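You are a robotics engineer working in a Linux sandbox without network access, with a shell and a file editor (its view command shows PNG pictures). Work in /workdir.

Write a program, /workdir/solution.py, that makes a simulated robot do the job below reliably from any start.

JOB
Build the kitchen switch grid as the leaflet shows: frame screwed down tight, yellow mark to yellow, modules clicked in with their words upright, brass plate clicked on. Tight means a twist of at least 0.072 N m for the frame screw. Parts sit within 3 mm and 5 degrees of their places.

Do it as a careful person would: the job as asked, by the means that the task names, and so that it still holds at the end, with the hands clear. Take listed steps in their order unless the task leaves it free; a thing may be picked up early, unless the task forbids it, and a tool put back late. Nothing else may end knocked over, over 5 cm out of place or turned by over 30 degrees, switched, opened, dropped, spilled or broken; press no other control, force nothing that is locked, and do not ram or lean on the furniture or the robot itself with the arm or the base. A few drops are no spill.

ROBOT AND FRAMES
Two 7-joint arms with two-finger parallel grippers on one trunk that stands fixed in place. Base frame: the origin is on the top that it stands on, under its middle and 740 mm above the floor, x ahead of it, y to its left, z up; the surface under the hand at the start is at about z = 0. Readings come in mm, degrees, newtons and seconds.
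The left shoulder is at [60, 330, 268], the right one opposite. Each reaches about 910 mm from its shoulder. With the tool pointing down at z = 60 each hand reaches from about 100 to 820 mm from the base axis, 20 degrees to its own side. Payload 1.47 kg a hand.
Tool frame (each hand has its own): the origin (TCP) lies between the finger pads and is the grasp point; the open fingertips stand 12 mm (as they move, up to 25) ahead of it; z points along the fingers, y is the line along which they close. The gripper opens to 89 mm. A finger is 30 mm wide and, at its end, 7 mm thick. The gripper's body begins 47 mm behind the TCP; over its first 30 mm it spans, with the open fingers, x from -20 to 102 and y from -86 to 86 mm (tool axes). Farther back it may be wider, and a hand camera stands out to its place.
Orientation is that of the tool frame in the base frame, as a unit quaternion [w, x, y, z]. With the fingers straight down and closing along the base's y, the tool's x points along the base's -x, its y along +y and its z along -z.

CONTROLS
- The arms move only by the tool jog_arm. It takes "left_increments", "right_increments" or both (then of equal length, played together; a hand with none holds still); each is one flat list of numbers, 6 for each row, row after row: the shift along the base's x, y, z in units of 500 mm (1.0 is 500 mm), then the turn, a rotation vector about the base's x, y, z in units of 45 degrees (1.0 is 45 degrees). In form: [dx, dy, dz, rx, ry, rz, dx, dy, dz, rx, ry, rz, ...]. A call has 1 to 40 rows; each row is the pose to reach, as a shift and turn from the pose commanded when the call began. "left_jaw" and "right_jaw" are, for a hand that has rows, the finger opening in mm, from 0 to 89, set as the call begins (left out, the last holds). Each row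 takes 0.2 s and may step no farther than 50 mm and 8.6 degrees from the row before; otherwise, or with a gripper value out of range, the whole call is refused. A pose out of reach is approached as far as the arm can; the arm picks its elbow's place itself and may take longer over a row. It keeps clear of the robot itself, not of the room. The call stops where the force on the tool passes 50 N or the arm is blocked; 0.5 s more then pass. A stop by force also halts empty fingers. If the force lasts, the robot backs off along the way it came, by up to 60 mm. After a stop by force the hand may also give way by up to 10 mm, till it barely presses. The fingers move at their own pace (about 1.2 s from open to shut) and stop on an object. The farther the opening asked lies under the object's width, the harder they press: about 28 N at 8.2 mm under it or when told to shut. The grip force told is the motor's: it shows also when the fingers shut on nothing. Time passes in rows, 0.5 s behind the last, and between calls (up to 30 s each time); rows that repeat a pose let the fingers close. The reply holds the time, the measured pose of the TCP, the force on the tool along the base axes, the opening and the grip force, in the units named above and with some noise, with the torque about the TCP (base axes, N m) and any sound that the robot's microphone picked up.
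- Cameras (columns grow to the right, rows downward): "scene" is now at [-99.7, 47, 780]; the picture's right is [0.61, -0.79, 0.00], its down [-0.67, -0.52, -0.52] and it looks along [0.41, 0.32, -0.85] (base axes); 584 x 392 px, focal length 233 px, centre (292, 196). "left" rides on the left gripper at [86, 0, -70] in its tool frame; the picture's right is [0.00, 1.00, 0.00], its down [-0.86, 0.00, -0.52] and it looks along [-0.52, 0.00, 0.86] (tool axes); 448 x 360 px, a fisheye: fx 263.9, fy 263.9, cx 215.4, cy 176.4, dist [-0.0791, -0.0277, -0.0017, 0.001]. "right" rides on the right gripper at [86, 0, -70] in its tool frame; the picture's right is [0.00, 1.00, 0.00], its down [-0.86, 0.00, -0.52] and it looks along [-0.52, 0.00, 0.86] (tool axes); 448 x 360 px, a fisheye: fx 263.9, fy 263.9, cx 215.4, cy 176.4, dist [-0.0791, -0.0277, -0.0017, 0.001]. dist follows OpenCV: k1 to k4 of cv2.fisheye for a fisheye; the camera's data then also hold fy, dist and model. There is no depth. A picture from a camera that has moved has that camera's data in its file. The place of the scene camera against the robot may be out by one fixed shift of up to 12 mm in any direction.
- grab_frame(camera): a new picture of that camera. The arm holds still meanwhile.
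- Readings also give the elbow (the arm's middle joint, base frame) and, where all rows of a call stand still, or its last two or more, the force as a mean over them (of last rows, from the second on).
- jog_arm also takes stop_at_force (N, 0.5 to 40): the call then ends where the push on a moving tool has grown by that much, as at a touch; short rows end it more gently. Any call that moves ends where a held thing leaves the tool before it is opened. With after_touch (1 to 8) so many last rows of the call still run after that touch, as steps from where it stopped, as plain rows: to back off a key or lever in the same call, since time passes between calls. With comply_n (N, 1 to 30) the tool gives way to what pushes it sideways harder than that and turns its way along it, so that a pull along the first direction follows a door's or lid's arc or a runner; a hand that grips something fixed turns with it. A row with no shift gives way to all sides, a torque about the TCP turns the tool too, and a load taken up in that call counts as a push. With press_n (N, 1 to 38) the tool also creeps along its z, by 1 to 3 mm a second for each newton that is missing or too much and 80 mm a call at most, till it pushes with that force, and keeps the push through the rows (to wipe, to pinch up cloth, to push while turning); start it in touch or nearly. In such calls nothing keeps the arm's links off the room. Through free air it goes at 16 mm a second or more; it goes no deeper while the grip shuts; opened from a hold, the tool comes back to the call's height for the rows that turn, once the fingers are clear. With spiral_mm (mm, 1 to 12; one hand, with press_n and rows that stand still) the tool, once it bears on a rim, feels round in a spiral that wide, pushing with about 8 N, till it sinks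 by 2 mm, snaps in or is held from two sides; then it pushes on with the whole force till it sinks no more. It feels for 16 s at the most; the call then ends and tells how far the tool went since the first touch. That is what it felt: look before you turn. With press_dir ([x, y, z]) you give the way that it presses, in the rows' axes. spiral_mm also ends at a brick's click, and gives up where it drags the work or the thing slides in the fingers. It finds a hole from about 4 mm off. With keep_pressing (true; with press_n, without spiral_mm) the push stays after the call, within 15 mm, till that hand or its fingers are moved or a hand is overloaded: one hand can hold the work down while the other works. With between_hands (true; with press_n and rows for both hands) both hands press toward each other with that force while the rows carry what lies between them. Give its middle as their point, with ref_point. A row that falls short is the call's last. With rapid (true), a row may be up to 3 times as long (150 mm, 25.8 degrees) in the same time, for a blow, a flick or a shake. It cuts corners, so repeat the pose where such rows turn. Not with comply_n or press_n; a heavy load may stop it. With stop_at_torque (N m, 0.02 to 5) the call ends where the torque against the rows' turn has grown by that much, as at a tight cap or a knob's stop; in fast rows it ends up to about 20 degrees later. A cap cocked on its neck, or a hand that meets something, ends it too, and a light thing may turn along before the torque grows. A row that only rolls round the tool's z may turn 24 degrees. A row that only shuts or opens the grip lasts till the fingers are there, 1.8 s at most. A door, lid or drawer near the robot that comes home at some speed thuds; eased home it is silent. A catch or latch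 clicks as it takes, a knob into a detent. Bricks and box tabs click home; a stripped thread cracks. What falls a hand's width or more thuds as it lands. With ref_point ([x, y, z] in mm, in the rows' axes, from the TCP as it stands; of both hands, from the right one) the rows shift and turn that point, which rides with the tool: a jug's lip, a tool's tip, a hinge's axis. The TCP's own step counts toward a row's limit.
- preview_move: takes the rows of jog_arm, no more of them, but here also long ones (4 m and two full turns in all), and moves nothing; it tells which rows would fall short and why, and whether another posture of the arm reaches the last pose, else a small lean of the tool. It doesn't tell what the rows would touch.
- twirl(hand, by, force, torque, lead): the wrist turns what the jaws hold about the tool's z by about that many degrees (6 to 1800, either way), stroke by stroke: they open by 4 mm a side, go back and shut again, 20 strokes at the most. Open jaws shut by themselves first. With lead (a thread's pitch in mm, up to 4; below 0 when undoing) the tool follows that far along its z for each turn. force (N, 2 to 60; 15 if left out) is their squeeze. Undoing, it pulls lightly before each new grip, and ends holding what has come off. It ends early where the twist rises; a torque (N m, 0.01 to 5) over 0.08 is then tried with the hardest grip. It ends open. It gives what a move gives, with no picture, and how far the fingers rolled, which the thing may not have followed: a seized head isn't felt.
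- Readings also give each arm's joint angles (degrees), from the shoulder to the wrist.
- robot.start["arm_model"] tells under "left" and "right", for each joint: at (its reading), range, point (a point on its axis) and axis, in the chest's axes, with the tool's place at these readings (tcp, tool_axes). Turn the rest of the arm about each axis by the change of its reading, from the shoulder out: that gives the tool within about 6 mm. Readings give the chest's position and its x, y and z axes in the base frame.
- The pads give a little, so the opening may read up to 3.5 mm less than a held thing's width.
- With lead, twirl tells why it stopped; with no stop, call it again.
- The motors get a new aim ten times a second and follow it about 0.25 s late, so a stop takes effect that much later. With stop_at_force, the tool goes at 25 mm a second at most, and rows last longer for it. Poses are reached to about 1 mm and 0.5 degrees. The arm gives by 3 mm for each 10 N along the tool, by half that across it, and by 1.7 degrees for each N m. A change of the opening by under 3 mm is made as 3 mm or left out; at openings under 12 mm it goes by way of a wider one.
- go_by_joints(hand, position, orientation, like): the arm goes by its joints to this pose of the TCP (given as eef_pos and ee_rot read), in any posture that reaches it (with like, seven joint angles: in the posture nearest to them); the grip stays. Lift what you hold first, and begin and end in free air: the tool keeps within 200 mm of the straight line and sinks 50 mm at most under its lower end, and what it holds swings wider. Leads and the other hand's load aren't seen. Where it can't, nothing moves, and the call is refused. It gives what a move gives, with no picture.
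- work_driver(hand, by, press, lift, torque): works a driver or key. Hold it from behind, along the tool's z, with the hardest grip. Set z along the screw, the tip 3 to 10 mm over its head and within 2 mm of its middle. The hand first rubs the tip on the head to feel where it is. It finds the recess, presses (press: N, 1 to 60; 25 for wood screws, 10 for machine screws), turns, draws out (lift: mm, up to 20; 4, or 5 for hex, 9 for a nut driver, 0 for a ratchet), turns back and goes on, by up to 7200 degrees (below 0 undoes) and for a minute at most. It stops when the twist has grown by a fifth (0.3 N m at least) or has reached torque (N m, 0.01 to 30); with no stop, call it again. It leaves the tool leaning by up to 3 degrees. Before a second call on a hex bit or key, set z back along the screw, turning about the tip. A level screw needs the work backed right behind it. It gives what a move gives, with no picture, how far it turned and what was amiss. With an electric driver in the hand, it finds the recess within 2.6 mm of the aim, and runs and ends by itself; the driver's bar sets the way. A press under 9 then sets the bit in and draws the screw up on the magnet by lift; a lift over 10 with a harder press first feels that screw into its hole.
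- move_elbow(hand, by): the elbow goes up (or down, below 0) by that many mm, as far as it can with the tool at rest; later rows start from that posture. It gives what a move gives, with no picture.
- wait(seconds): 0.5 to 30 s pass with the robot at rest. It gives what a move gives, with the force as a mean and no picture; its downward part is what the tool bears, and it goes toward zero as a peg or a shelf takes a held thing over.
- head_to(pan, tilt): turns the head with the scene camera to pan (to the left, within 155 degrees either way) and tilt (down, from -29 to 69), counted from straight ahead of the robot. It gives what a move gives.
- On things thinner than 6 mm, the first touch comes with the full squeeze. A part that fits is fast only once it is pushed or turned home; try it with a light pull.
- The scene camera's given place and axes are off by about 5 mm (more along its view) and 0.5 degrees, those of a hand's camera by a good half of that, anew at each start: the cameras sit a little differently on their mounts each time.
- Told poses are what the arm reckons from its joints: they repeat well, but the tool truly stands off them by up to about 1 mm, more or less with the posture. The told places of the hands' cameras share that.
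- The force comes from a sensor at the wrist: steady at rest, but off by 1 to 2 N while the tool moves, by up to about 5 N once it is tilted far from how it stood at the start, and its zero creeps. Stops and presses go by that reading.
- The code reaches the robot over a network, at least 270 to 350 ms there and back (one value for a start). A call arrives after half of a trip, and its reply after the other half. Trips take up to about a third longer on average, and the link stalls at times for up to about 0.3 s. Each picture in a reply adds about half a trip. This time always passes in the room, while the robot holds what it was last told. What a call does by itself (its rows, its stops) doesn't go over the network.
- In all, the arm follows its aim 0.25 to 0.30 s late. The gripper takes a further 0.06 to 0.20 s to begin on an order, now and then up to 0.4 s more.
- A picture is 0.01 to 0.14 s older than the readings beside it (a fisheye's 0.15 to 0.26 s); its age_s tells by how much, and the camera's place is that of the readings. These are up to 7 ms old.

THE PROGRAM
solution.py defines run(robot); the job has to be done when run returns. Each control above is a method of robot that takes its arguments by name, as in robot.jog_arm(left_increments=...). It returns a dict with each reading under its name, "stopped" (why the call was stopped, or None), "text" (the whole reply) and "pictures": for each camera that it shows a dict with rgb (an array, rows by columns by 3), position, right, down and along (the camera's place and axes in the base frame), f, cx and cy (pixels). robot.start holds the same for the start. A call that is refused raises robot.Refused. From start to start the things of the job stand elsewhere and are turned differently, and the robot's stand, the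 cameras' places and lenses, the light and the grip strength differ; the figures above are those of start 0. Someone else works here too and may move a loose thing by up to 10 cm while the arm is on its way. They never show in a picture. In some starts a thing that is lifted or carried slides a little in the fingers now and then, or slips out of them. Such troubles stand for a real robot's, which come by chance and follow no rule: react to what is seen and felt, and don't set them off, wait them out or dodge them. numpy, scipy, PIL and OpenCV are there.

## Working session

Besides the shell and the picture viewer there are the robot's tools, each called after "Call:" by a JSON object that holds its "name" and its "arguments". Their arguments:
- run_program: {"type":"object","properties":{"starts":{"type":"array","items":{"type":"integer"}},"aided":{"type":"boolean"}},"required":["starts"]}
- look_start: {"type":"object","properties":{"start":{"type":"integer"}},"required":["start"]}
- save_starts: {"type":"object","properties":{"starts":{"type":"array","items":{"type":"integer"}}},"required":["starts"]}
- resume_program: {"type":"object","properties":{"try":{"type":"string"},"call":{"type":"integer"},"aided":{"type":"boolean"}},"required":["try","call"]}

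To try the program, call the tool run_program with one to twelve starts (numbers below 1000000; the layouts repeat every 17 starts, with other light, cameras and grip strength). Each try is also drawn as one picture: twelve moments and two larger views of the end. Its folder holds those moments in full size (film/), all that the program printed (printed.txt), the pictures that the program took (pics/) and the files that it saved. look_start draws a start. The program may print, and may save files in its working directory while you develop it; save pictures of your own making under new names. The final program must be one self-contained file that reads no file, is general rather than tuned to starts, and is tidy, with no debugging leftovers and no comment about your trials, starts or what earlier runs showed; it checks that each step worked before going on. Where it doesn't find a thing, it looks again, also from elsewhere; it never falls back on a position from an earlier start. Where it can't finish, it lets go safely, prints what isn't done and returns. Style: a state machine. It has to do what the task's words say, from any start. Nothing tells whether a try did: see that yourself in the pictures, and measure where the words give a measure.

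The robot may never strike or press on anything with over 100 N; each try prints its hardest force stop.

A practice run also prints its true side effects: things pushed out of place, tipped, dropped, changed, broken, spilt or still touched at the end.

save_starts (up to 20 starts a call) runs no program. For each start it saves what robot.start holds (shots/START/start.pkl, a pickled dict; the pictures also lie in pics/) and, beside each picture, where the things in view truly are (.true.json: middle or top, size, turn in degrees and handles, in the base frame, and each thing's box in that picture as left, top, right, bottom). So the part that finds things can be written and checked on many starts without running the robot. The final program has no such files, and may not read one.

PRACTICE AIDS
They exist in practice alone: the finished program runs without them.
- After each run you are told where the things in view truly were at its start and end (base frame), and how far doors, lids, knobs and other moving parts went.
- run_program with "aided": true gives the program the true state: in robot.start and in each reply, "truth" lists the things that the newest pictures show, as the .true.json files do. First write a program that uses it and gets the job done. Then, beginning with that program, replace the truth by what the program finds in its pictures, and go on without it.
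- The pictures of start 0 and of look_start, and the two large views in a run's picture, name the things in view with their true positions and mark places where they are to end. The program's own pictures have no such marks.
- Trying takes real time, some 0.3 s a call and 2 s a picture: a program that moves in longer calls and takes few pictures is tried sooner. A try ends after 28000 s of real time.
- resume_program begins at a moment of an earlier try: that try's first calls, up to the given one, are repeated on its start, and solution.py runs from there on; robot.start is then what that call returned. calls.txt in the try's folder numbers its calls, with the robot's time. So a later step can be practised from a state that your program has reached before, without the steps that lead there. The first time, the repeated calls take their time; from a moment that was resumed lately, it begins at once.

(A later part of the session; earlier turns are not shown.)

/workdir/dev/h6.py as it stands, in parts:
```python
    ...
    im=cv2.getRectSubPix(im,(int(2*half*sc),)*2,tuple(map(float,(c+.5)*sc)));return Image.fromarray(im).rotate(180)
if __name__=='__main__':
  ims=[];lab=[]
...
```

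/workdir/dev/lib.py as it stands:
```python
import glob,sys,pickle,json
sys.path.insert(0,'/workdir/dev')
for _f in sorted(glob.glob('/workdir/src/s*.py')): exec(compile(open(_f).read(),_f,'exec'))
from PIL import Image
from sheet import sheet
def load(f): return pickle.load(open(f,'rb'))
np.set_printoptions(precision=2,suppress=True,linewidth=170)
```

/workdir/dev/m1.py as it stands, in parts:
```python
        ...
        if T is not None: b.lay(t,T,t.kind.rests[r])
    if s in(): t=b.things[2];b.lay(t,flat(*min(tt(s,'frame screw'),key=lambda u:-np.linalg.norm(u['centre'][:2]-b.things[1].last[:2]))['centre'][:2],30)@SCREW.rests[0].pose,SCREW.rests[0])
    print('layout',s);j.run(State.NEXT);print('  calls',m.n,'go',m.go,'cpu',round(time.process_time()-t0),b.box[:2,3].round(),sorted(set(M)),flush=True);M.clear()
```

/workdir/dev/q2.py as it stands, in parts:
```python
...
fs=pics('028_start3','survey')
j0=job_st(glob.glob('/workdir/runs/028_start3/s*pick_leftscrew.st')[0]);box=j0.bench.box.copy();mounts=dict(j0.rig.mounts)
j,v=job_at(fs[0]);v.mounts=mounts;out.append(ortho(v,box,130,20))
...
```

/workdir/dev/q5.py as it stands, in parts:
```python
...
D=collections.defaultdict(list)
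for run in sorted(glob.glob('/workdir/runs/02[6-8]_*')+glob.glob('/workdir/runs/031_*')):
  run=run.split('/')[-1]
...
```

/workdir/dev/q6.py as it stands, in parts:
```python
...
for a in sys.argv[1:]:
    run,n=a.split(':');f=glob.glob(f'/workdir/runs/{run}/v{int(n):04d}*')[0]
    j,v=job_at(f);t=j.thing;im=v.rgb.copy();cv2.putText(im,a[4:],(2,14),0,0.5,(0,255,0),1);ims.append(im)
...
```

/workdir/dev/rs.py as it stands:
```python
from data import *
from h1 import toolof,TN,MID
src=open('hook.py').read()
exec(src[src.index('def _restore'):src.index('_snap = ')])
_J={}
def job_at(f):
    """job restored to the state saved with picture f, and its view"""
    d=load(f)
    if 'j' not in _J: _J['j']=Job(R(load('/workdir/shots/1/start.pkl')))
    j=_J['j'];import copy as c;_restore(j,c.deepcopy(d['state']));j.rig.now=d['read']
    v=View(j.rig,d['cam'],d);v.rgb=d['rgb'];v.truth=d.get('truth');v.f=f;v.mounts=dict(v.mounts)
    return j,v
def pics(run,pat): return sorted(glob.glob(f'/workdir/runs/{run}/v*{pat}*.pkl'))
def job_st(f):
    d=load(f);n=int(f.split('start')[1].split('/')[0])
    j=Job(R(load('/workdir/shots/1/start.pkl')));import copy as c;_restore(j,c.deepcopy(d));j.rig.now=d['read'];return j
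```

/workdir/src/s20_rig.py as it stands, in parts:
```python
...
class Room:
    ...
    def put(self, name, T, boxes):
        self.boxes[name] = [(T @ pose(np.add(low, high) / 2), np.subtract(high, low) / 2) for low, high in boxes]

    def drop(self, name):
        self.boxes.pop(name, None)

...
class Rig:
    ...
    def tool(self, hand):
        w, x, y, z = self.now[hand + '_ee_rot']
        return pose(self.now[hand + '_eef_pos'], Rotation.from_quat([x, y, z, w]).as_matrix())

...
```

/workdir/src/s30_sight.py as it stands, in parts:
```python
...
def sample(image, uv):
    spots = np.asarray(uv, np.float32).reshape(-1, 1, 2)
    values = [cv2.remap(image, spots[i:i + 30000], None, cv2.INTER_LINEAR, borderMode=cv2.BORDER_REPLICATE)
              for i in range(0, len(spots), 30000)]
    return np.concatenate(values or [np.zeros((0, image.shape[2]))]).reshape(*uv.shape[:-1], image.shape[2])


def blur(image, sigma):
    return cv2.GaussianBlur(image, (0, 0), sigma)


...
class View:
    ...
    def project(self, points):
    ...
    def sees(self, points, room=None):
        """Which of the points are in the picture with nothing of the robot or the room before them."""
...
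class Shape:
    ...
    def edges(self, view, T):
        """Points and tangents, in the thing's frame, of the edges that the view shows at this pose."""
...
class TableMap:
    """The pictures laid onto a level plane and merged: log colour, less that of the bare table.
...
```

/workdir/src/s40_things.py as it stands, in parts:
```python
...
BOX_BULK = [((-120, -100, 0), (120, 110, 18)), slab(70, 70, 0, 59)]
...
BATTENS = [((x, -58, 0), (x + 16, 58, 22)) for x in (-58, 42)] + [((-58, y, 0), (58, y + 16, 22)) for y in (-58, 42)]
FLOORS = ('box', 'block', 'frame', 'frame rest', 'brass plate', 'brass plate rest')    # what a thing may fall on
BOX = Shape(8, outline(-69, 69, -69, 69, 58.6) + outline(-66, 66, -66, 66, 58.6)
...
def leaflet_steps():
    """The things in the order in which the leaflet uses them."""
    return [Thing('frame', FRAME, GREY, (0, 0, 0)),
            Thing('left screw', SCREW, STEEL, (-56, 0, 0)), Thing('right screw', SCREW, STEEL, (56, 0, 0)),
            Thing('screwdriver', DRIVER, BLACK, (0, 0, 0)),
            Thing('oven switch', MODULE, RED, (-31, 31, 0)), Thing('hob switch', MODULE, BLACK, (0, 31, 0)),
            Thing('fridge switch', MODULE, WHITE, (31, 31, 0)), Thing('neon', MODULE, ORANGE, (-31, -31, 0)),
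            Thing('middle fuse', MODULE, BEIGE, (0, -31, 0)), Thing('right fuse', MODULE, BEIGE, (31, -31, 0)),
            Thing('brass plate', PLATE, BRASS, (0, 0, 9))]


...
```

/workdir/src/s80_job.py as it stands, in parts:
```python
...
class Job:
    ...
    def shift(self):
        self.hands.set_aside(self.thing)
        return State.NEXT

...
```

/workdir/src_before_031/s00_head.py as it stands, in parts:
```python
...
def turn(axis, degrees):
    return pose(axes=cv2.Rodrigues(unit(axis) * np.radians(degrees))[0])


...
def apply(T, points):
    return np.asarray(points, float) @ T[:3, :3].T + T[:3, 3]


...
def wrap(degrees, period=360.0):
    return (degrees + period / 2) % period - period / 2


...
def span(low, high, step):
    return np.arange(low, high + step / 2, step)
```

```bash
cd /workdir/dev; python3 h1.py 031_start{18,19,20,21,23,24,26,27,30,31,33} | grep "##\|screw " | grep -v driver | cut -c1-130; cat > q7.py <<'E'
from rs import *
import cv2,sys
ims=[]
for a in sys.argv[1:]:
    run,n=a.split(':');f=glob.glob(f'/workdir/runs/{run}/v{int(n):04d}*')[0]
    j,v=job_at(f);t=j.thing
    T=j.rig.tool(t.hand)@t.in_hand if t.hand else t.pose
    c=v.project(apply(T,(0,0,t.kind.middle)));sc=5;h=40
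    im=cv2.resize(v.rgb,None,fx=sc,fy=sc,interpolation=cv2.INTER_CUBIC)
    for p in v.project(apply(T,t.kind.shape.edges(v,T)[0])): cv2.circle(im,tuple(np.int32((p+.5)*sc)),1,(0,255,0),-1)
    im=cv2.getRectSubPix(im,(2*h*sc,)*2,tuple(map(float,(c+.5)*sc)));cv2.putText(im,a[4:],(2,14),0,0.5,(0,255,0),1);ims.append(im)
while len(ims)%4: ims.append(ims[0]*0)
cv2.imwrite('a.png',np.vstack([np.hstack(ims[i:i+4]) for i in range(0,len(ims),4)])[...,::-1])
E
python3 q7.py 031_start30:72 031_start30:81 031_start30:82 031_start30:95
```

```text
## 031_start18
v0078_hand_over_leftscrew        l pass true-nominal in tool [-0.16  0.13  1.7 ] tilt 41 42 yaw 114.0 -90 w 4.0
v0096_fit_leftscrew              r fit true-nominal in tool [-2.97 -0.49  0.37] tilt 0 0 yaw 78.0 -120 w 8.8
## 031_start19
v0078_hand_over_leftscrew        l pass true-nominal in tool [0.58 0.14 1.1 ] tilt 42 42 yaw 118.0 -39 w 3.8
v0095_fit_leftscrew              r fit true-nominal in tool [-1.45  0.07  0.44] tilt 1 0 yaw 42.0 -120 w 8.8
v0122_hand_over_rightscrew       r pass true-nominal in tool [ 1.13 -0.07  0.95] tilt 41 41 yaw -63.0 140 w 3.8
v0140_fit_rightscrew             l fit true-nominal in tool [-0.48 -0.16  1.05] tilt 0 0 yaw -78.0 120 w 8.8
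## 031_start20
v0099_hand_over_leftscrew        l pass true-nominal in tool [ 0.07 -0.23 -1.11] tilt 43 41 yaw 66.0 -90 w 4.0
v0115_fit_leftscrew              r fit true-nominal in tool [-0.62 -0.29  1.95] tilt 1 0 yaw 11.0 -150 w 8.7
v0146_hand_over_rightscrew       r pass true-nominal in tool [ 0.3   0.29 -0.01] tilt 43 42 yaw -114.0 90 w 4.0
v0163_fit_rightscrew             l fit true-nominal in tool [-1.18 -0.65  0.35] tilt 1 0 yaw -78.0 120 w 8.7
## 031_start21
v0084_hand_over_leftscrew        r pass true-nominal in tool [-0.64  0.22  2.36] tilt 33 34 yaw -94.0 90 w 4.0
v0102_fit_leftscrew              l fit true-nominal in tool [-2.42 -0.11  1.25] tilt 1 0 yaw -62.0 121 w 9.2
v0136_hand_over_rightscrew       l pass true-nominal in tool [-0.63  0.67  1.18] tilt 42 42 yaw 112.0 -90 w 4.0
v0152_fit_rightscrew             r fit true-nominal in tool [-0.79 -0.07  0.55] tilt 0 0 yaw 47.0 -150 w 8.8
## 031_start23
v0078_hand_over_leftscrew        l pass true-nominal in tool [1.84 0.7  0.78] tilt 41 42 yaw 67.0 -90 w 4.0
v0095_fit_leftscrew              r fit true-nominal in tool [-0.65 -0.27  0.85] tilt 0 0 yaw 43.0 -120 w 8.8
v0122_hand_over_rightscrew       l pass true-nominal in tool [0.43 0.17 1.17] tilt 41 42 yaw 114.0 -90 w 4.0
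v0140_fit_rightscrew             r fit true-nominal in tool [-0.21  0.24  0.45] tilt 1 0 yaw 79.0 -120 w 8.8
## 031_start24
v0105_hand_over_leftscrew        l pass true-nominal in tool [0.43 0.23 1.31] tilt 41 42 yaw 67.0 -90 w 3.9
v0122_fit_leftscrew              r fit true-nominal in tool [-0.67 -0.49  1.05] tilt 1 0 yaw 42.0 -120 w 8.8
v0152_hand_over_rightscrew       r pass true-nominal in tool [ 4.16 -0.2  -0.09] tilt 40 42 yaw -138.0 90 w 3.9
v0169_fit_rightscrew             l fit true-nominal in tool [1.62 0.53 0.95] tilt 1 0 yaw 80.0 -60 w 8.8
## 031_start26
v0085_hand_over_leftscrew        r pass true-nominal in tool [0.01 0.61 1.77] tilt 41 42 yaw -86.0 90 w 4.1
v0101_fit_leftscrew              l fit true-nominal in tool [-0.78 -0.51  0.35] tilt 1 0 yaw -57.0 120 w 9.1
## 031_start27
v0082_hand_over_leftscrew        l pass true-nominal in tool [-0.29 -0.09  0.79] tilt 41 42 yaw 67.0 -90 w 4.1
v0098_fit_leftscrew              r fit true-nominal in tool [-0.11 -0.19 -0.05] tilt 1 0 yaw 13.0 -150 w 8.9
v0125_hand_over_rightscrew       r pass true-nominal in tool [-0.9   0.04  0.99] tilt 39 41 yaw -87.0 90 w 4.1
v0142_fit_rightscrew             l fit true-nominal in tool [ 0.52 -0.09  0.45] tilt 3 0 yaw -58.0 120 w 9.2
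## 031_start30
v0082_hand_over_leftscrew        l pass true-nominal in tool [ 0.32 -0.49  3.01] tilt 38 42 yaw 112.0 -90 w 3.6
## 031_start31
v0086_hand_over_leftscrew        l pass true-nominal in tool [-0.66 -0.11  1.16] tilt 41 42 yaw 112.0 -90 w 3.9
v0103_fit_leftscrew              r fit true-nominal in tool [ 0.29 -0.87  0.15] tilt 1 0 yaw 78.0 -119 w 8.7
v0129_hand_over_rightscrew       r pass true-nominal in tool [0.07 0.17 2.41] tilt 41 42 yaw -66.0 90 w 3.9
v0145_fit_rightscrew             l fit true-nominal in tool [ 2.51 -0.47  0.75] tilt 1 0 yaw 167.0 -30 w 8.7
## 031_start33
v0081_hand_over_leftscrew        l pass true-nominal in tool [ 0.03 -0.16  0.42] tilt 41 42 yaw 67.0 -90 w 4.1
v0097_fit_leftscrew              r fit true-nominal in tool [-0.29 -0.12  1.25] tilt 1 0 yaw 13.0 -150 w 8.8
v0167_hand_over_rightscrew       r pass true-nominal in tool [0.64 0.72 0.67] tilt 41 42 yaw -13.0 90 w 3.7
v0185_fit_rightscrew             l fit true-nominal in tool [ 0.08 -0.48  0.95] tilt 1 0 yaw 14.0 120 w 8.8
```

View /workdir/dev/a.png

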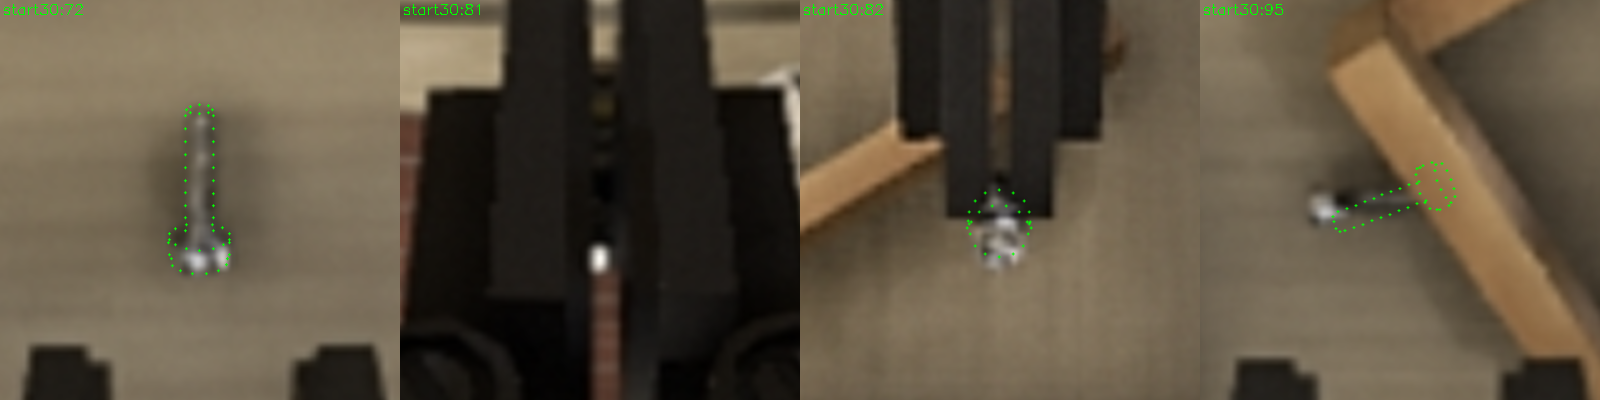

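```bash
cd /workdir/dev; cat > q8.py <<'E'
from rs import *
import cv2,sys
S=[]
for run in sorted(glob.glob('/workdir/runs/02[78]_*')+glob.glob('/workdir/runs/031_*')):
  run=run.split('/')[-1]
  for f in sorted(pics(run,'pick_leftscrew')+pics(run,'pick_rightscrew')+pics(run,'find_*tscrew')+pics(run,'shift_*tscrew')):
    try: j,v=job_at(f)
    except Exception: continue
    for q in v.truth or []:
        if 'frame screw' in q['name'] and q['centre'][2]<10:
            c=np.array(q['centre'],float)
            if v.sees(c[None],j.rig.room.__class__())[0] and np.linalg.norm(v.eye-c)<215 and (v.eye-c)[2]>0.6*np.linalg.norm(v.eye-c):
                S.append((f,q))
print(len(S));print(S[0][1]);pickle.dump(S,open('screws.pk','wb'))
rows=[]
sel=S[::max(1,len(S)//26)][:26]+[s for s in S if 'start18' in s[0] or 'start30' in s[0]][1::5][:10]
for f,q in sel:
    j,v=job_at(f);c=np.array(q['centre'],float);xs=span(-22,22,0.4)
    P=c+np.dstack([*np.meshgrid(xs,xs),np.zeros((len(xs),)*2)])
    t=np.log(sample(v.image,v.project(P)));t-=np.median(t,(0,1))
    a=np.clip(sample(v.rgb.astype(np.float32),v.project(P))*1.3,0,255)
    b=np.clip(128+500*(t[...,2]-t[...,0]),0,255)[...,None].repeat(3,2)
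    rows.append(np.vstack([a,b]).astype(np.uint8))
while len(rows)%12: rows.append(rows[0]*0)
cv2.imwrite('a.png',np.vstack([np.hstack(rows[i:i+12]) for i in range(0,len(rows),12)])[...,::-1])
E
python3 q8.py
```

```text
113
{'name': 'frame screw', 'centre': [501.0, 34.0, 3.0], 'size': [9.0, 9.0, 24.0], 'yaw': -77.0, 'tilt': 83, 'foot_top_z': [-4.0, 10.0]}
```

View /workdir/dev/a.png

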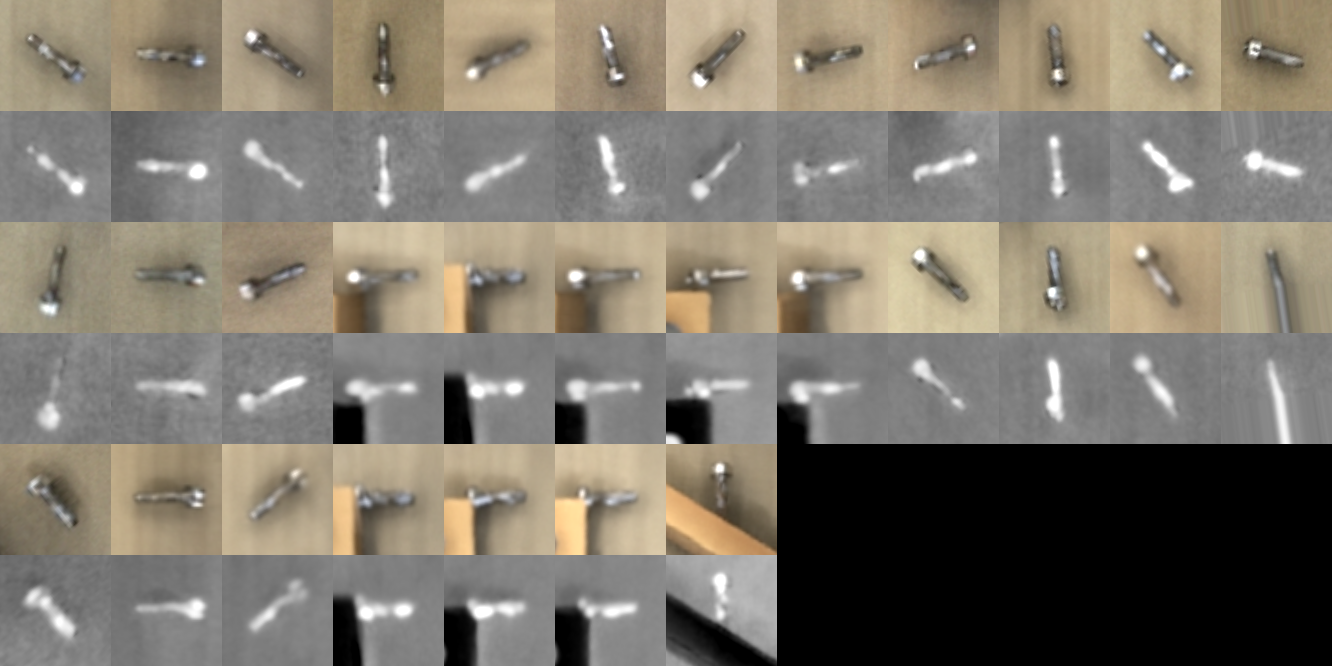

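```bash
cd /workdir/dev; cat > q9.py <<'E'
from rs import *
import cv2,sys,time
from scipy.ndimage import median_filter
P=dict(cb=0.13,bb=0.7,hr=4.2,hz=1.0,sr=2.2,tip=-20,med=17,floor=0.02)
def screws(table,step):
    size=int(P['med']/table.cell)|1
    detail=table.colour-np.dstack([cv2.medianBlur(np.uint8(np.clip(128+100*c,0,255)),size)/100-1.28 for c in np.moveaxis(table.colour,2,0)])
    odd=np.tanh(np.hypot(np.maximum(detail[...,2]-detail[...,0],0)/P['cb'],detail.mean(2)/P['bb'])).astype(np.float32)
    xs=table.cell*span(-(18//table.cell),18//table.cell,1)
    grid=np.dstack([*np.meshgrid(xs,xs),np.zeros((len(xs),)*2)])
    likes=[]
    for yaw in range(0,360,step):
        x,y,_=np.moveaxis(apply(shift(-8)@turn(Z,-yaw),grid),2,0)
        depth=np.maximum(P['hr']-np.hypot(x-P['hz'],y),P['sr']-np.hypot(x-np.clip(x,P['tip']+2,0),y))
        window=np.float32(np.hypot((x+8)/18,y/11)<1)
        body=np.tanh(depth/(0.8+table.cell/2));body=window*(body-np.average(body,weights=window))
        mean,square=(cv2.filter2D(a,-1,window/window.sum()) for a in (odd,odd**2))
        likes.append(cv2.filter2D(odd,-1,body/np.linalg.norm(body))/np.sqrt(window.sum()*(square-mean**2+P['floor'])))
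    return np.array(likes),odd
if __name__=='__main__':
  S=load('screws.pk');M=[]
  for f,q in S:
    j,v=job_at(f);c=np.array(q['centre'],float);t=j.thing;j.rig.room.drop(t.name)
    for o in ('left screw','right screw'): j.rig.room.drop(o)
    if 'box' in j.rig.room.boxes: j.rig.room.put('box',j.bench.box,BOX_BULK)
    if 'frame rest' in j.rig.room.boxes and len(j.rig.room.boxes['frame rest'])==1: j.rig.room.put('frame rest',j.rig.room.boxes['frame rest'][0][0]@shift(z=-11),BATTENS)
    M.append((f,c,TableMap([v],j.rig.room,(),shift(c[0],c[1],3.3),32,32,0.5)))
  pickle.dump([(f,c,m.colour,m.points,m.weight) for f,c,m in M],open('smaps.pk','wb'))
  E=[];ims=[]
  for f,c,m in M:
    L,odd=screws(m,4);L[:,np.linalg.norm(m.points[...,:2]-c[:2],axis=2)>14]=-1
    k,i,jj=np.unravel_index(L.argmax(),L.shape);yaw=4*k;flip=L[[(k+45+d)%90 for d in range(-4,5)]].max()
    e=apply(turn(Z,-yaw),m.points[i,jj]-c)[:2];E.append((*e,L.max(),L.max()-flip))
    im=cv2.cvtColor(np.uint8(odd*255),cv2.COLOR_GRAY2BGR);d=np.array([np.cos(np.radians(yaw)),np.sin(np.radians(yaw))])
    cv2.circle(im,tuple(np.int32((jj,i)+18*d)),8,(0,0,255),1);cv2.circle(im,tuple(np.int32((jj,i)-24*d)),1,(0,0,255),-1)
    cv2.putText(im,'%s %.2f %.2f'%(f.split('start')[1].split('/')[0],L.max(),L.max()-flip),(1,10),0,0.35,(0,255,0),1);ims.append(im)
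  E=np.array(E);print(np.percentile(E,(0,5,25,50,75,95,100),axis=0))
  while len(ims)%14: ims.append(ims[0]*0)
  cv2.imwrite('a.png',np.vstack([np.hstack(ims[i:i+14]) for i in range(0,len(ims),14)]))
E
time python3 q9.py
```

```text
[[-9.82 -4.4   0.51  0.  ]
 [-2.74 -1.21  0.63  0.01]
 [-0.14 -0.56  0.74  0.06]
 [ 1.5  -0.1   0.8   0.09]
 [ 2.47  0.35  0.83  0.12]
 [ 3.19  1.44  0.87  0.16]
 [ 4.88  2.67  0.89  0.19]]
real	0m41.162s
user	0m41.231s
sys	0m0.124s
```

View /workdir/dev/a.png

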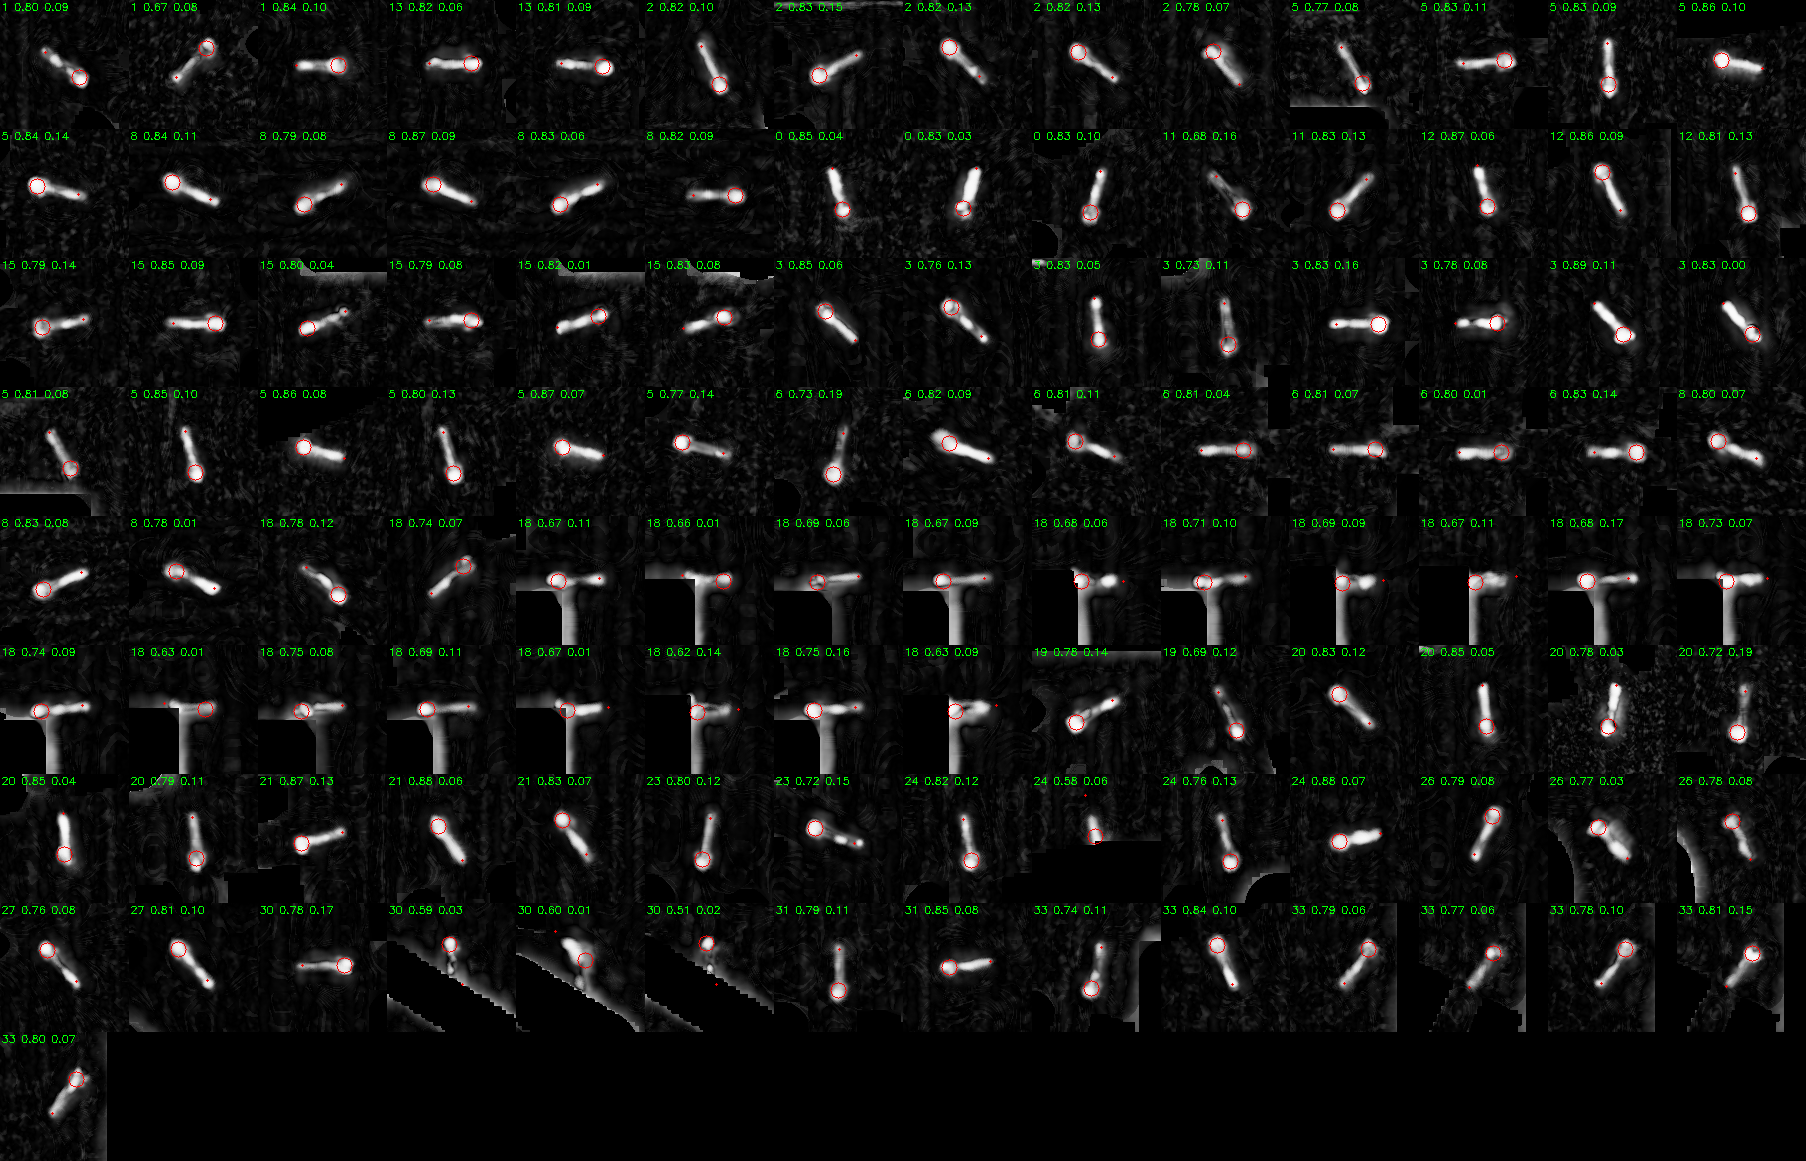

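```bash
cd /workdir/dev; cat > q10.py <<'E'
from q9 import *
class Mp: cell=0.5
A=[];Y_=[];EY=[]
S=load('screws.pk')
for (f,c,col,pts,w),(_,q) in zip(load('smaps.pk'),S):
    m=Mp();m.colour=col
    L,odd=screws(m,4);L[:,np.linalg.norm(pts[...,:2]-c[:2],axis=2)>5]=-1
    k,i,jj=np.unravel_index(L.argmax(),L.shape);yaw=4*k;Y_.append(yaw)
    d=load(f);e=apply(turn(Z,-yaw),np.array(d['position'])-c);EY.append(e)
    if 'start18' in f or 'start30' in f: A.append(None);continue
    R_=cv2.getRotationMatrix2D((64,64),yaw,1);a=cv2.warpAffine(col,R_,(129,129))
    A.append(a)
    if len(A)%9==0: print(f[-40:],yaw,q['yaw'],q['tilt'],e.round(),apply(turn(Z,-yaw),pts[i,jj]-c)[:2])
pickle.dump(Y_,open('syaw.pk','wb'))
rows=[]
for sel in (lambda e:e[0]<-35,lambda e:abs(e[0])<=35,lambda e:e[0]>35):
    B=np.array([a for a,e in zip(A,EY) if a is not None and sel(e)]);print(len(B))
    ch=(B[...,2]-B[...,0]).mean(0);br=B.mean(3).mean(0);sd=np.maximum(B.mean(3),0).mean(0)
    im=np.hstack([np.clip(x,0,255)[34:95,24:105] for x in (60+900*ch,170+300*br,1000*sd)]).astype(np.uint8)
    im=cv2.cvtColor(cv2.resize(im,None,fx=5,fy=5,interpolation=cv2.INTER_CUBIC),cv2.COLOR_GRAY2BGR)
    for o in range(3):
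        for x in (-12,0,8,12): cv2.line(im,(o*405+202+x*10,0),(o*405+202+x*10,110),(0,0,255),1)
    rows.append(im)
cv2.imwrite('a.png',np.vstack(rows))
E
python3 q10.py
```

```text
uns/027_start2/v0142_pick_rightscrew.pkl 216 -28.0 83 [-96.   0. 167.] [ 1.51 -0.48]
runs/027_start8/v0074_pick_leftscrew.pkl 204 89.0 83 [-95.   4. 167.] [0.66 0.25]
uns/028_start12/v0069_pick_leftscrew.pkl 244 -2.0 83 [-101.   -9.  167.] [ 2.24 -0.02]
runs/028_start3/v0075_pick_leftscrew.pkl 224 -22.0 83 [-99.   3. 167.] [ 1.77 -0.32]
uns/028_start5/v0082_shift_leftscrew.pkl 196 -51.0 83 [ 36. -41. 167.] [ 0.34 -0.62]
ns/028_start6/v0195_shift_rightscrew.pkl 0 -115.0 83 [-101.   -0.  167.] [0.  0.5]
uns/031_start20/v0071_pick_leftscrew.pkl 224 -22.0 83 [-98.  -4. 167.] [1.41 0.02]
uns/031_start23/v0068_pick_leftscrew.pkl 100 -144.0 83 [-101.    2.  166.] [2.23 1.13]
uns/031_start27/v0070_pick_leftscrew.pkl 228 -14.0 83 [-98.   2. 166.] [ 2.45 -0.48]
ns/031_start33/v0113_pick_rightscrew.pkl 248 2.0 83 [-98.  -1. 167.] [2.51 0.47]
64
6
19
```

View /workdir/dev/a.png

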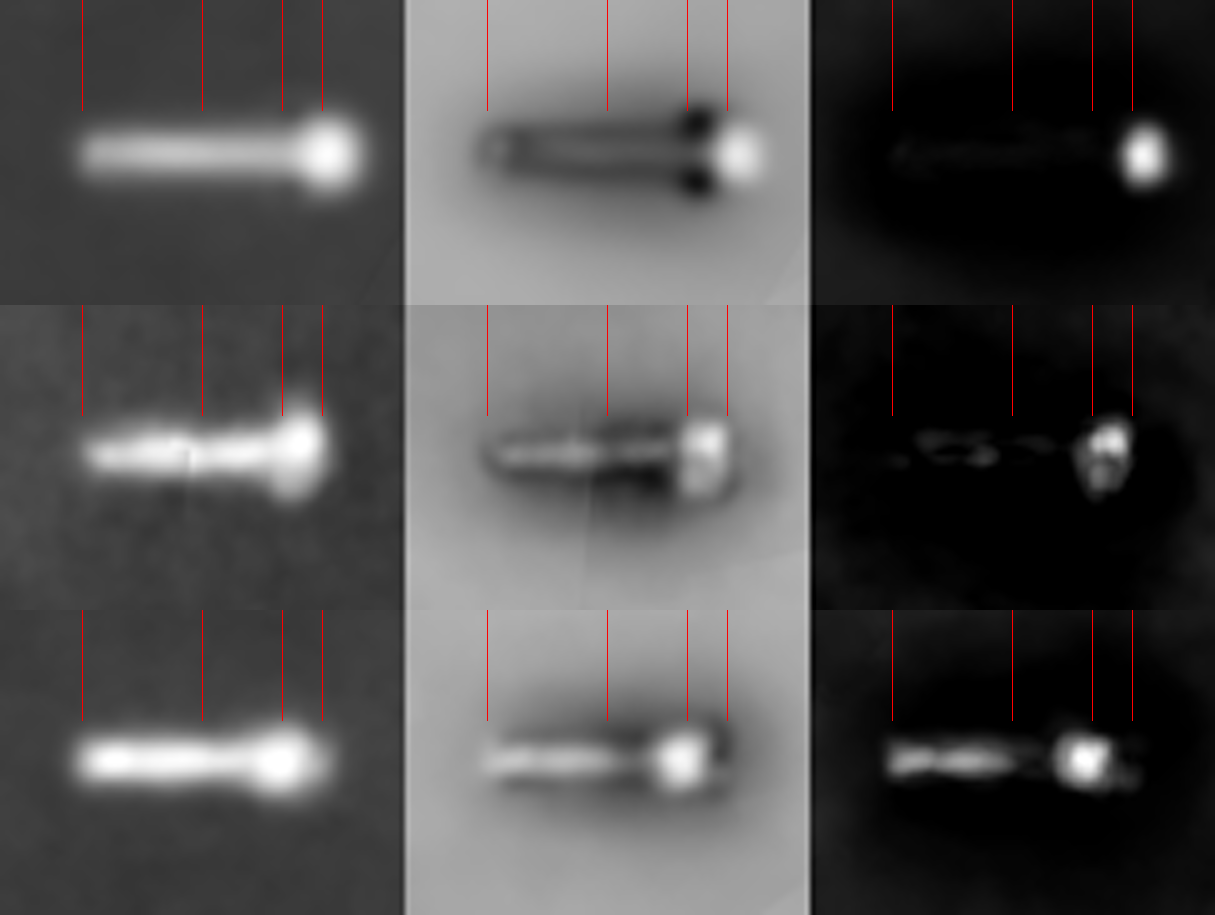

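```bash
cd /workdir/dev; cat > q11.py <<'E'
from rs import *
import cv2,sys,time
P0=dict(cb=0.13,db=1.2,bb=0.7,hr=3.8,hz=2.2,hh=4.2,sr=2.0,tip=-20,med=17,floor=0.02,gl=0.4,gw=1.0,gr=2.8,wy=10,soft=0.8)
def screws(table,step,slant,P):
    size=int(P['med']/table.cell)|1
    detail=table.colour-np.dstack([cv2.medianBlur(np.uint8(np.clip(128+100*c,0,255)),size)/100-1.28 for c in np.moveaxis(table.colour,2,0)])
    br=detail.mean(2)
    odd=np.tanh(np.hypot(np.maximum(detail[...,2]-detail[...,0],0)/P['cb'],np.maximum(br/P['bb'],-br/P['db']))).astype(np.float32)
    gl=P['gw']*np.tanh(np.maximum(br,0)/P['gl']).astype(np.float32)
    xs=table.cell*span(-(19//table.cell),19//table.cell,1)
    grid=np.dstack([*np.meshgrid(xs,xs),np.zeros((len(xs),)*2)])
    likes=[];F=np.dstack([odd,gl])
    for yaw in range(0,360,step):
        x,y,_=np.moveaxis(apply(shift(-8)@turn(Z,-yaw),grid),2,0)
        head=np.linalg.norm(grid-apply(turn(Z,yaw),(8+P['hz'],0,0))-P['hh']*np.r_[slant,0],axis=2)
        depth=np.maximum(P['hr']-head,P['sr']-np.hypot(x-np.clip(x,P['tip']+2,0),y))
        window=np.float32(np.hypot((x+7)/19,y/P['wy'])<1);window/=window.sum()
        cov=var=norm=0
        for a,d,w in ((odd,depth,1),(gl,P['gr']-head,P['gw'])):
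            body=w*np.tanh(d/(P['soft']+table.cell/2));body=body-(body*window).sum()
            cov=cov+cv2.filter2D(a,-1,body*window);norm+=(body**2*window).sum()
            var=var+cv2.filter2D(a*a,-1,window)-cv2.filter2D(a,-1,window)**2
        likes.append(cov/np.sqrt(norm*(var+P['floor'])))
    return np.array(likes),odd
class Mp: cell=1.0
if __name__=='__main__':
  D=[]
  for (f,c,col,pts,w),yaw in zip(load('smaps.pk'),load('syaw.pk')):
    if 'start18' in f and c[0]<480: yaw=180
    if 'start30' in f and c[1]>0: yaw=270
    e=np.array(load(f)['position'])-c;m=Mp();m.colour=blur(col,0.7)[::2,::2];D.append((f,c,m,pts[::2,::2],yaw,-e[:2]/e[2]))
  def ev(P,show=False):
    E=[]
    for f,c,m,pts,y0,sl in D:
        L,odd=screws(m,10,sl,P);L[:,np.linalg.norm(pts[...,:2]-c[:2],axis=2)>14]=-1
        good=np.abs(wrap(np.arange(0,360,10)-y0))<30
        k,i,jj=np.unravel_index((L*good[:,None,None]).argmax(),L.shape)
        e=apply(turn(Z,-10*k),pts[i,jj]-c)[:2];E.append((*e,L[good].max(),L[good].max()-L[~good].max()))
        if show and (E[-1][3]<0.05 or np.abs(e).max()>2.5): print(f[-42:],np.array(E[-1]),sl)
    E=np.array(E);return 'x %.2f+-%.2f like %.2f/%.2f margin'%(np.median(E[:,0]),np.percentile(np.abs(E[:,0]-np.median(E[:,0])),85),E[:,2].min(),np.median(E[:,2])),np.percentile(E[:,3],(0,3,10,50))
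  print(ev(P0,True))
  for k,vs in dict(cb=(.09,.2),db=(.7,9),bb=(.4,9),hr=(3,4.6),gw=(.6,1.5),gl=(.25,.7),gr=(2,3.6),wy=(7,13),sr=(1.5,2.5),soft=(.3,1.5)).items():
    for x in vs: print(k,x,*ev({**P0,k:x}),flush=True)
E
time python3 q11.py
```

```text
r/runs/027_start1/v0071_pick_leftscrew.pkl [-1.53  1.29  0.68  0.  ] [0.47 0.35]
r/runs/028_start0/v0070_pick_leftscrew.pkl [0.   0.   0.73 0.03] [-0.11 -0.43]
r/runs/028_start0/v0070_pick_leftscrew.pkl [-0.94  0.34  0.65 -0.03] [ 0.45 -0.53]
/runs/028_start12/v0069_pick_leftscrew.pkl [-1.88 -0.68  0.76  0.03] [-0.22 -0.2 ]
runs/028_start15/v0101_shift_leftscrew.pkl [-0.87 -0.5   0.69 -0.02] [ 0.24 -0.44]
runs/028_start15/v0142_pick_rightscrew.pkl [-5.04 -0.77  0.76  0.14] [ 0.55 -0.2 ]
r/runs/028_start3/v0071_pick_leftscrew.pkl [-0.64 -0.77  0.71  0.04] [0.31 0.52]
runs/028_start6/v0161_shift_rightscrew.pkl [-2.   -1.    0.7   0.02] [0.59 0.01]
runs/028_start6/v0195_shift_rightscrew.pkl [-3.    1.    0.66 -0.1 ] [0.6 0. ]
runs/031_start18/v0137_pick_rightscrew.pkl [-0.98 -0.17  0.63 -0.  ] [ 0.14 -0.43]
runs/031_start18/v0150_pick_rightscrew.pkl [-1.8  -1.33  0.61  0.01] [-0.09 -0.76]
runs/031_start18/v0159_pick_rightscrew.pkl [-2.78 -1.51  0.57 -0.06] [ 0.09 -0.77]
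runs/031_start18/v0170_pick_rightscrew.pkl [-3.76 -1.37  0.53 -0.02] [ 0.14 -0.79]
runs/031_start18/v0188_pick_rightscrew.pkl [-0.17  0.98  0.61  0.04] [ 0.16 -0.42]
runs/031_start18/v0210_pick_rightscrew.pkl [-2.78 -1.51  0.51  0.04] [ 0.12 -0.78]
runs/031_start18/v0218_pick_rightscrew.pkl [-2.82 -1.03  0.55 -0.02] [ 0.08 -0.8 ]
runs/031_start21/v0122_pick_rightscrew.pkl [-0.37 -1.37  0.76  0.05] [0.18 0.59]
/runs/031_start24/v0085_pick_leftscrew.pkl [-0.98 -0.17  0.47 -0.02] [0.05 0.16]
/runs/031_start30/v0294_pick_leftscrew.pkl [0.   0.   0.58 0.04] [ 0.17 -0.43]
('x 0.00+-1.41 like 0.47/0.76 margin', array([-0.1 , -0.02,  0.03,  0.16]))
cb 0.09 x 0.00+-1.41 like 0.48/0.78 margin [-0.1  -0.03  0.03  0.17]
cb 0.2 x 0.00+-1.31 like 0.43/0.72 margin [-0.09 -0.02  0.02  0.16]
db 0.7 x 0.00+-1.41 like 0.47/0.76 margin [-0.04 -0.02  0.02  0.16]
db 9 x 0.00+-1.41 like 0.46/0.75 margin [-0.16 -0.04  0.02  0.16]
bb 0.4 x 0.00+-1.41 like 0.46/0.76 margin [-0.1  -0.02  0.03  0.16]
bb 9 x 0.00+-1.41 like 0.47/0.76 margin [-0.1  -0.02  0.03  0.16]
hr 3 x 0.00+-1.28 like 0.47/0.73 margin [-0.08 -0.04  0.02  0.15]
hr 4.6 x -0.64+-1.38 like 0.46/0.76 margin [-0.1  -0.03  0.03  0.17]
gw 0.6 x 0.00+-1.31 like 0.50/0.78 margin [-0.07 -0.    0.04  0.13]
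gw 1.5 x 0.00+-1.41 like 0.41/0.75 margin [-0.15 -0.09  0.02  0.18]
gl 0.25 x 0.00+-1.41 like 0.46/0.75 margin [-0.13 -0.05  0.03  0.17]
gl 0.7 x 0.00+-1.41 like 0.47/0.75 margin [-0.07 -0.02  0.03  0.15]
gr 2 x 0.00+-1.41 like 0.49/0.77 margin [-0.09 -0.01  0.03  0.16]
gr 3.6 x 0.00+-1.43 like 0.43/0.73 margin [-0.1  -0.04  0.02  0.17]
wy 7 x 0.00+-1.41 like 0.45/0.76 margin [-0.13 -0.04  0.04  0.18]
wy 13 x 0.00+-1.41 like 0.46/0.75 margin [-0.09 -0.02  0.02  0.15]
sr 1.5 x -0.12+-1.29 like 0.46/0.75 margin [-0.13 -0.04  0.03  0.18]
sr 2.5 x 0.00+-1.41 like 0.46/0.75 margin [-0.08 -0.02  0.02  0.14]
soft 0.3 x 0.00+-1.41 like 0.46/0.76 margin [-0.1  -0.02  0.03  0.16]
soft 1.5 x 0.00+-1.41 like 0.45/0.75 margin [-0.1  -0.02  0.02  0.16]
real	4m25.394s
user	4m25.467s
sys	0m0.088s
```

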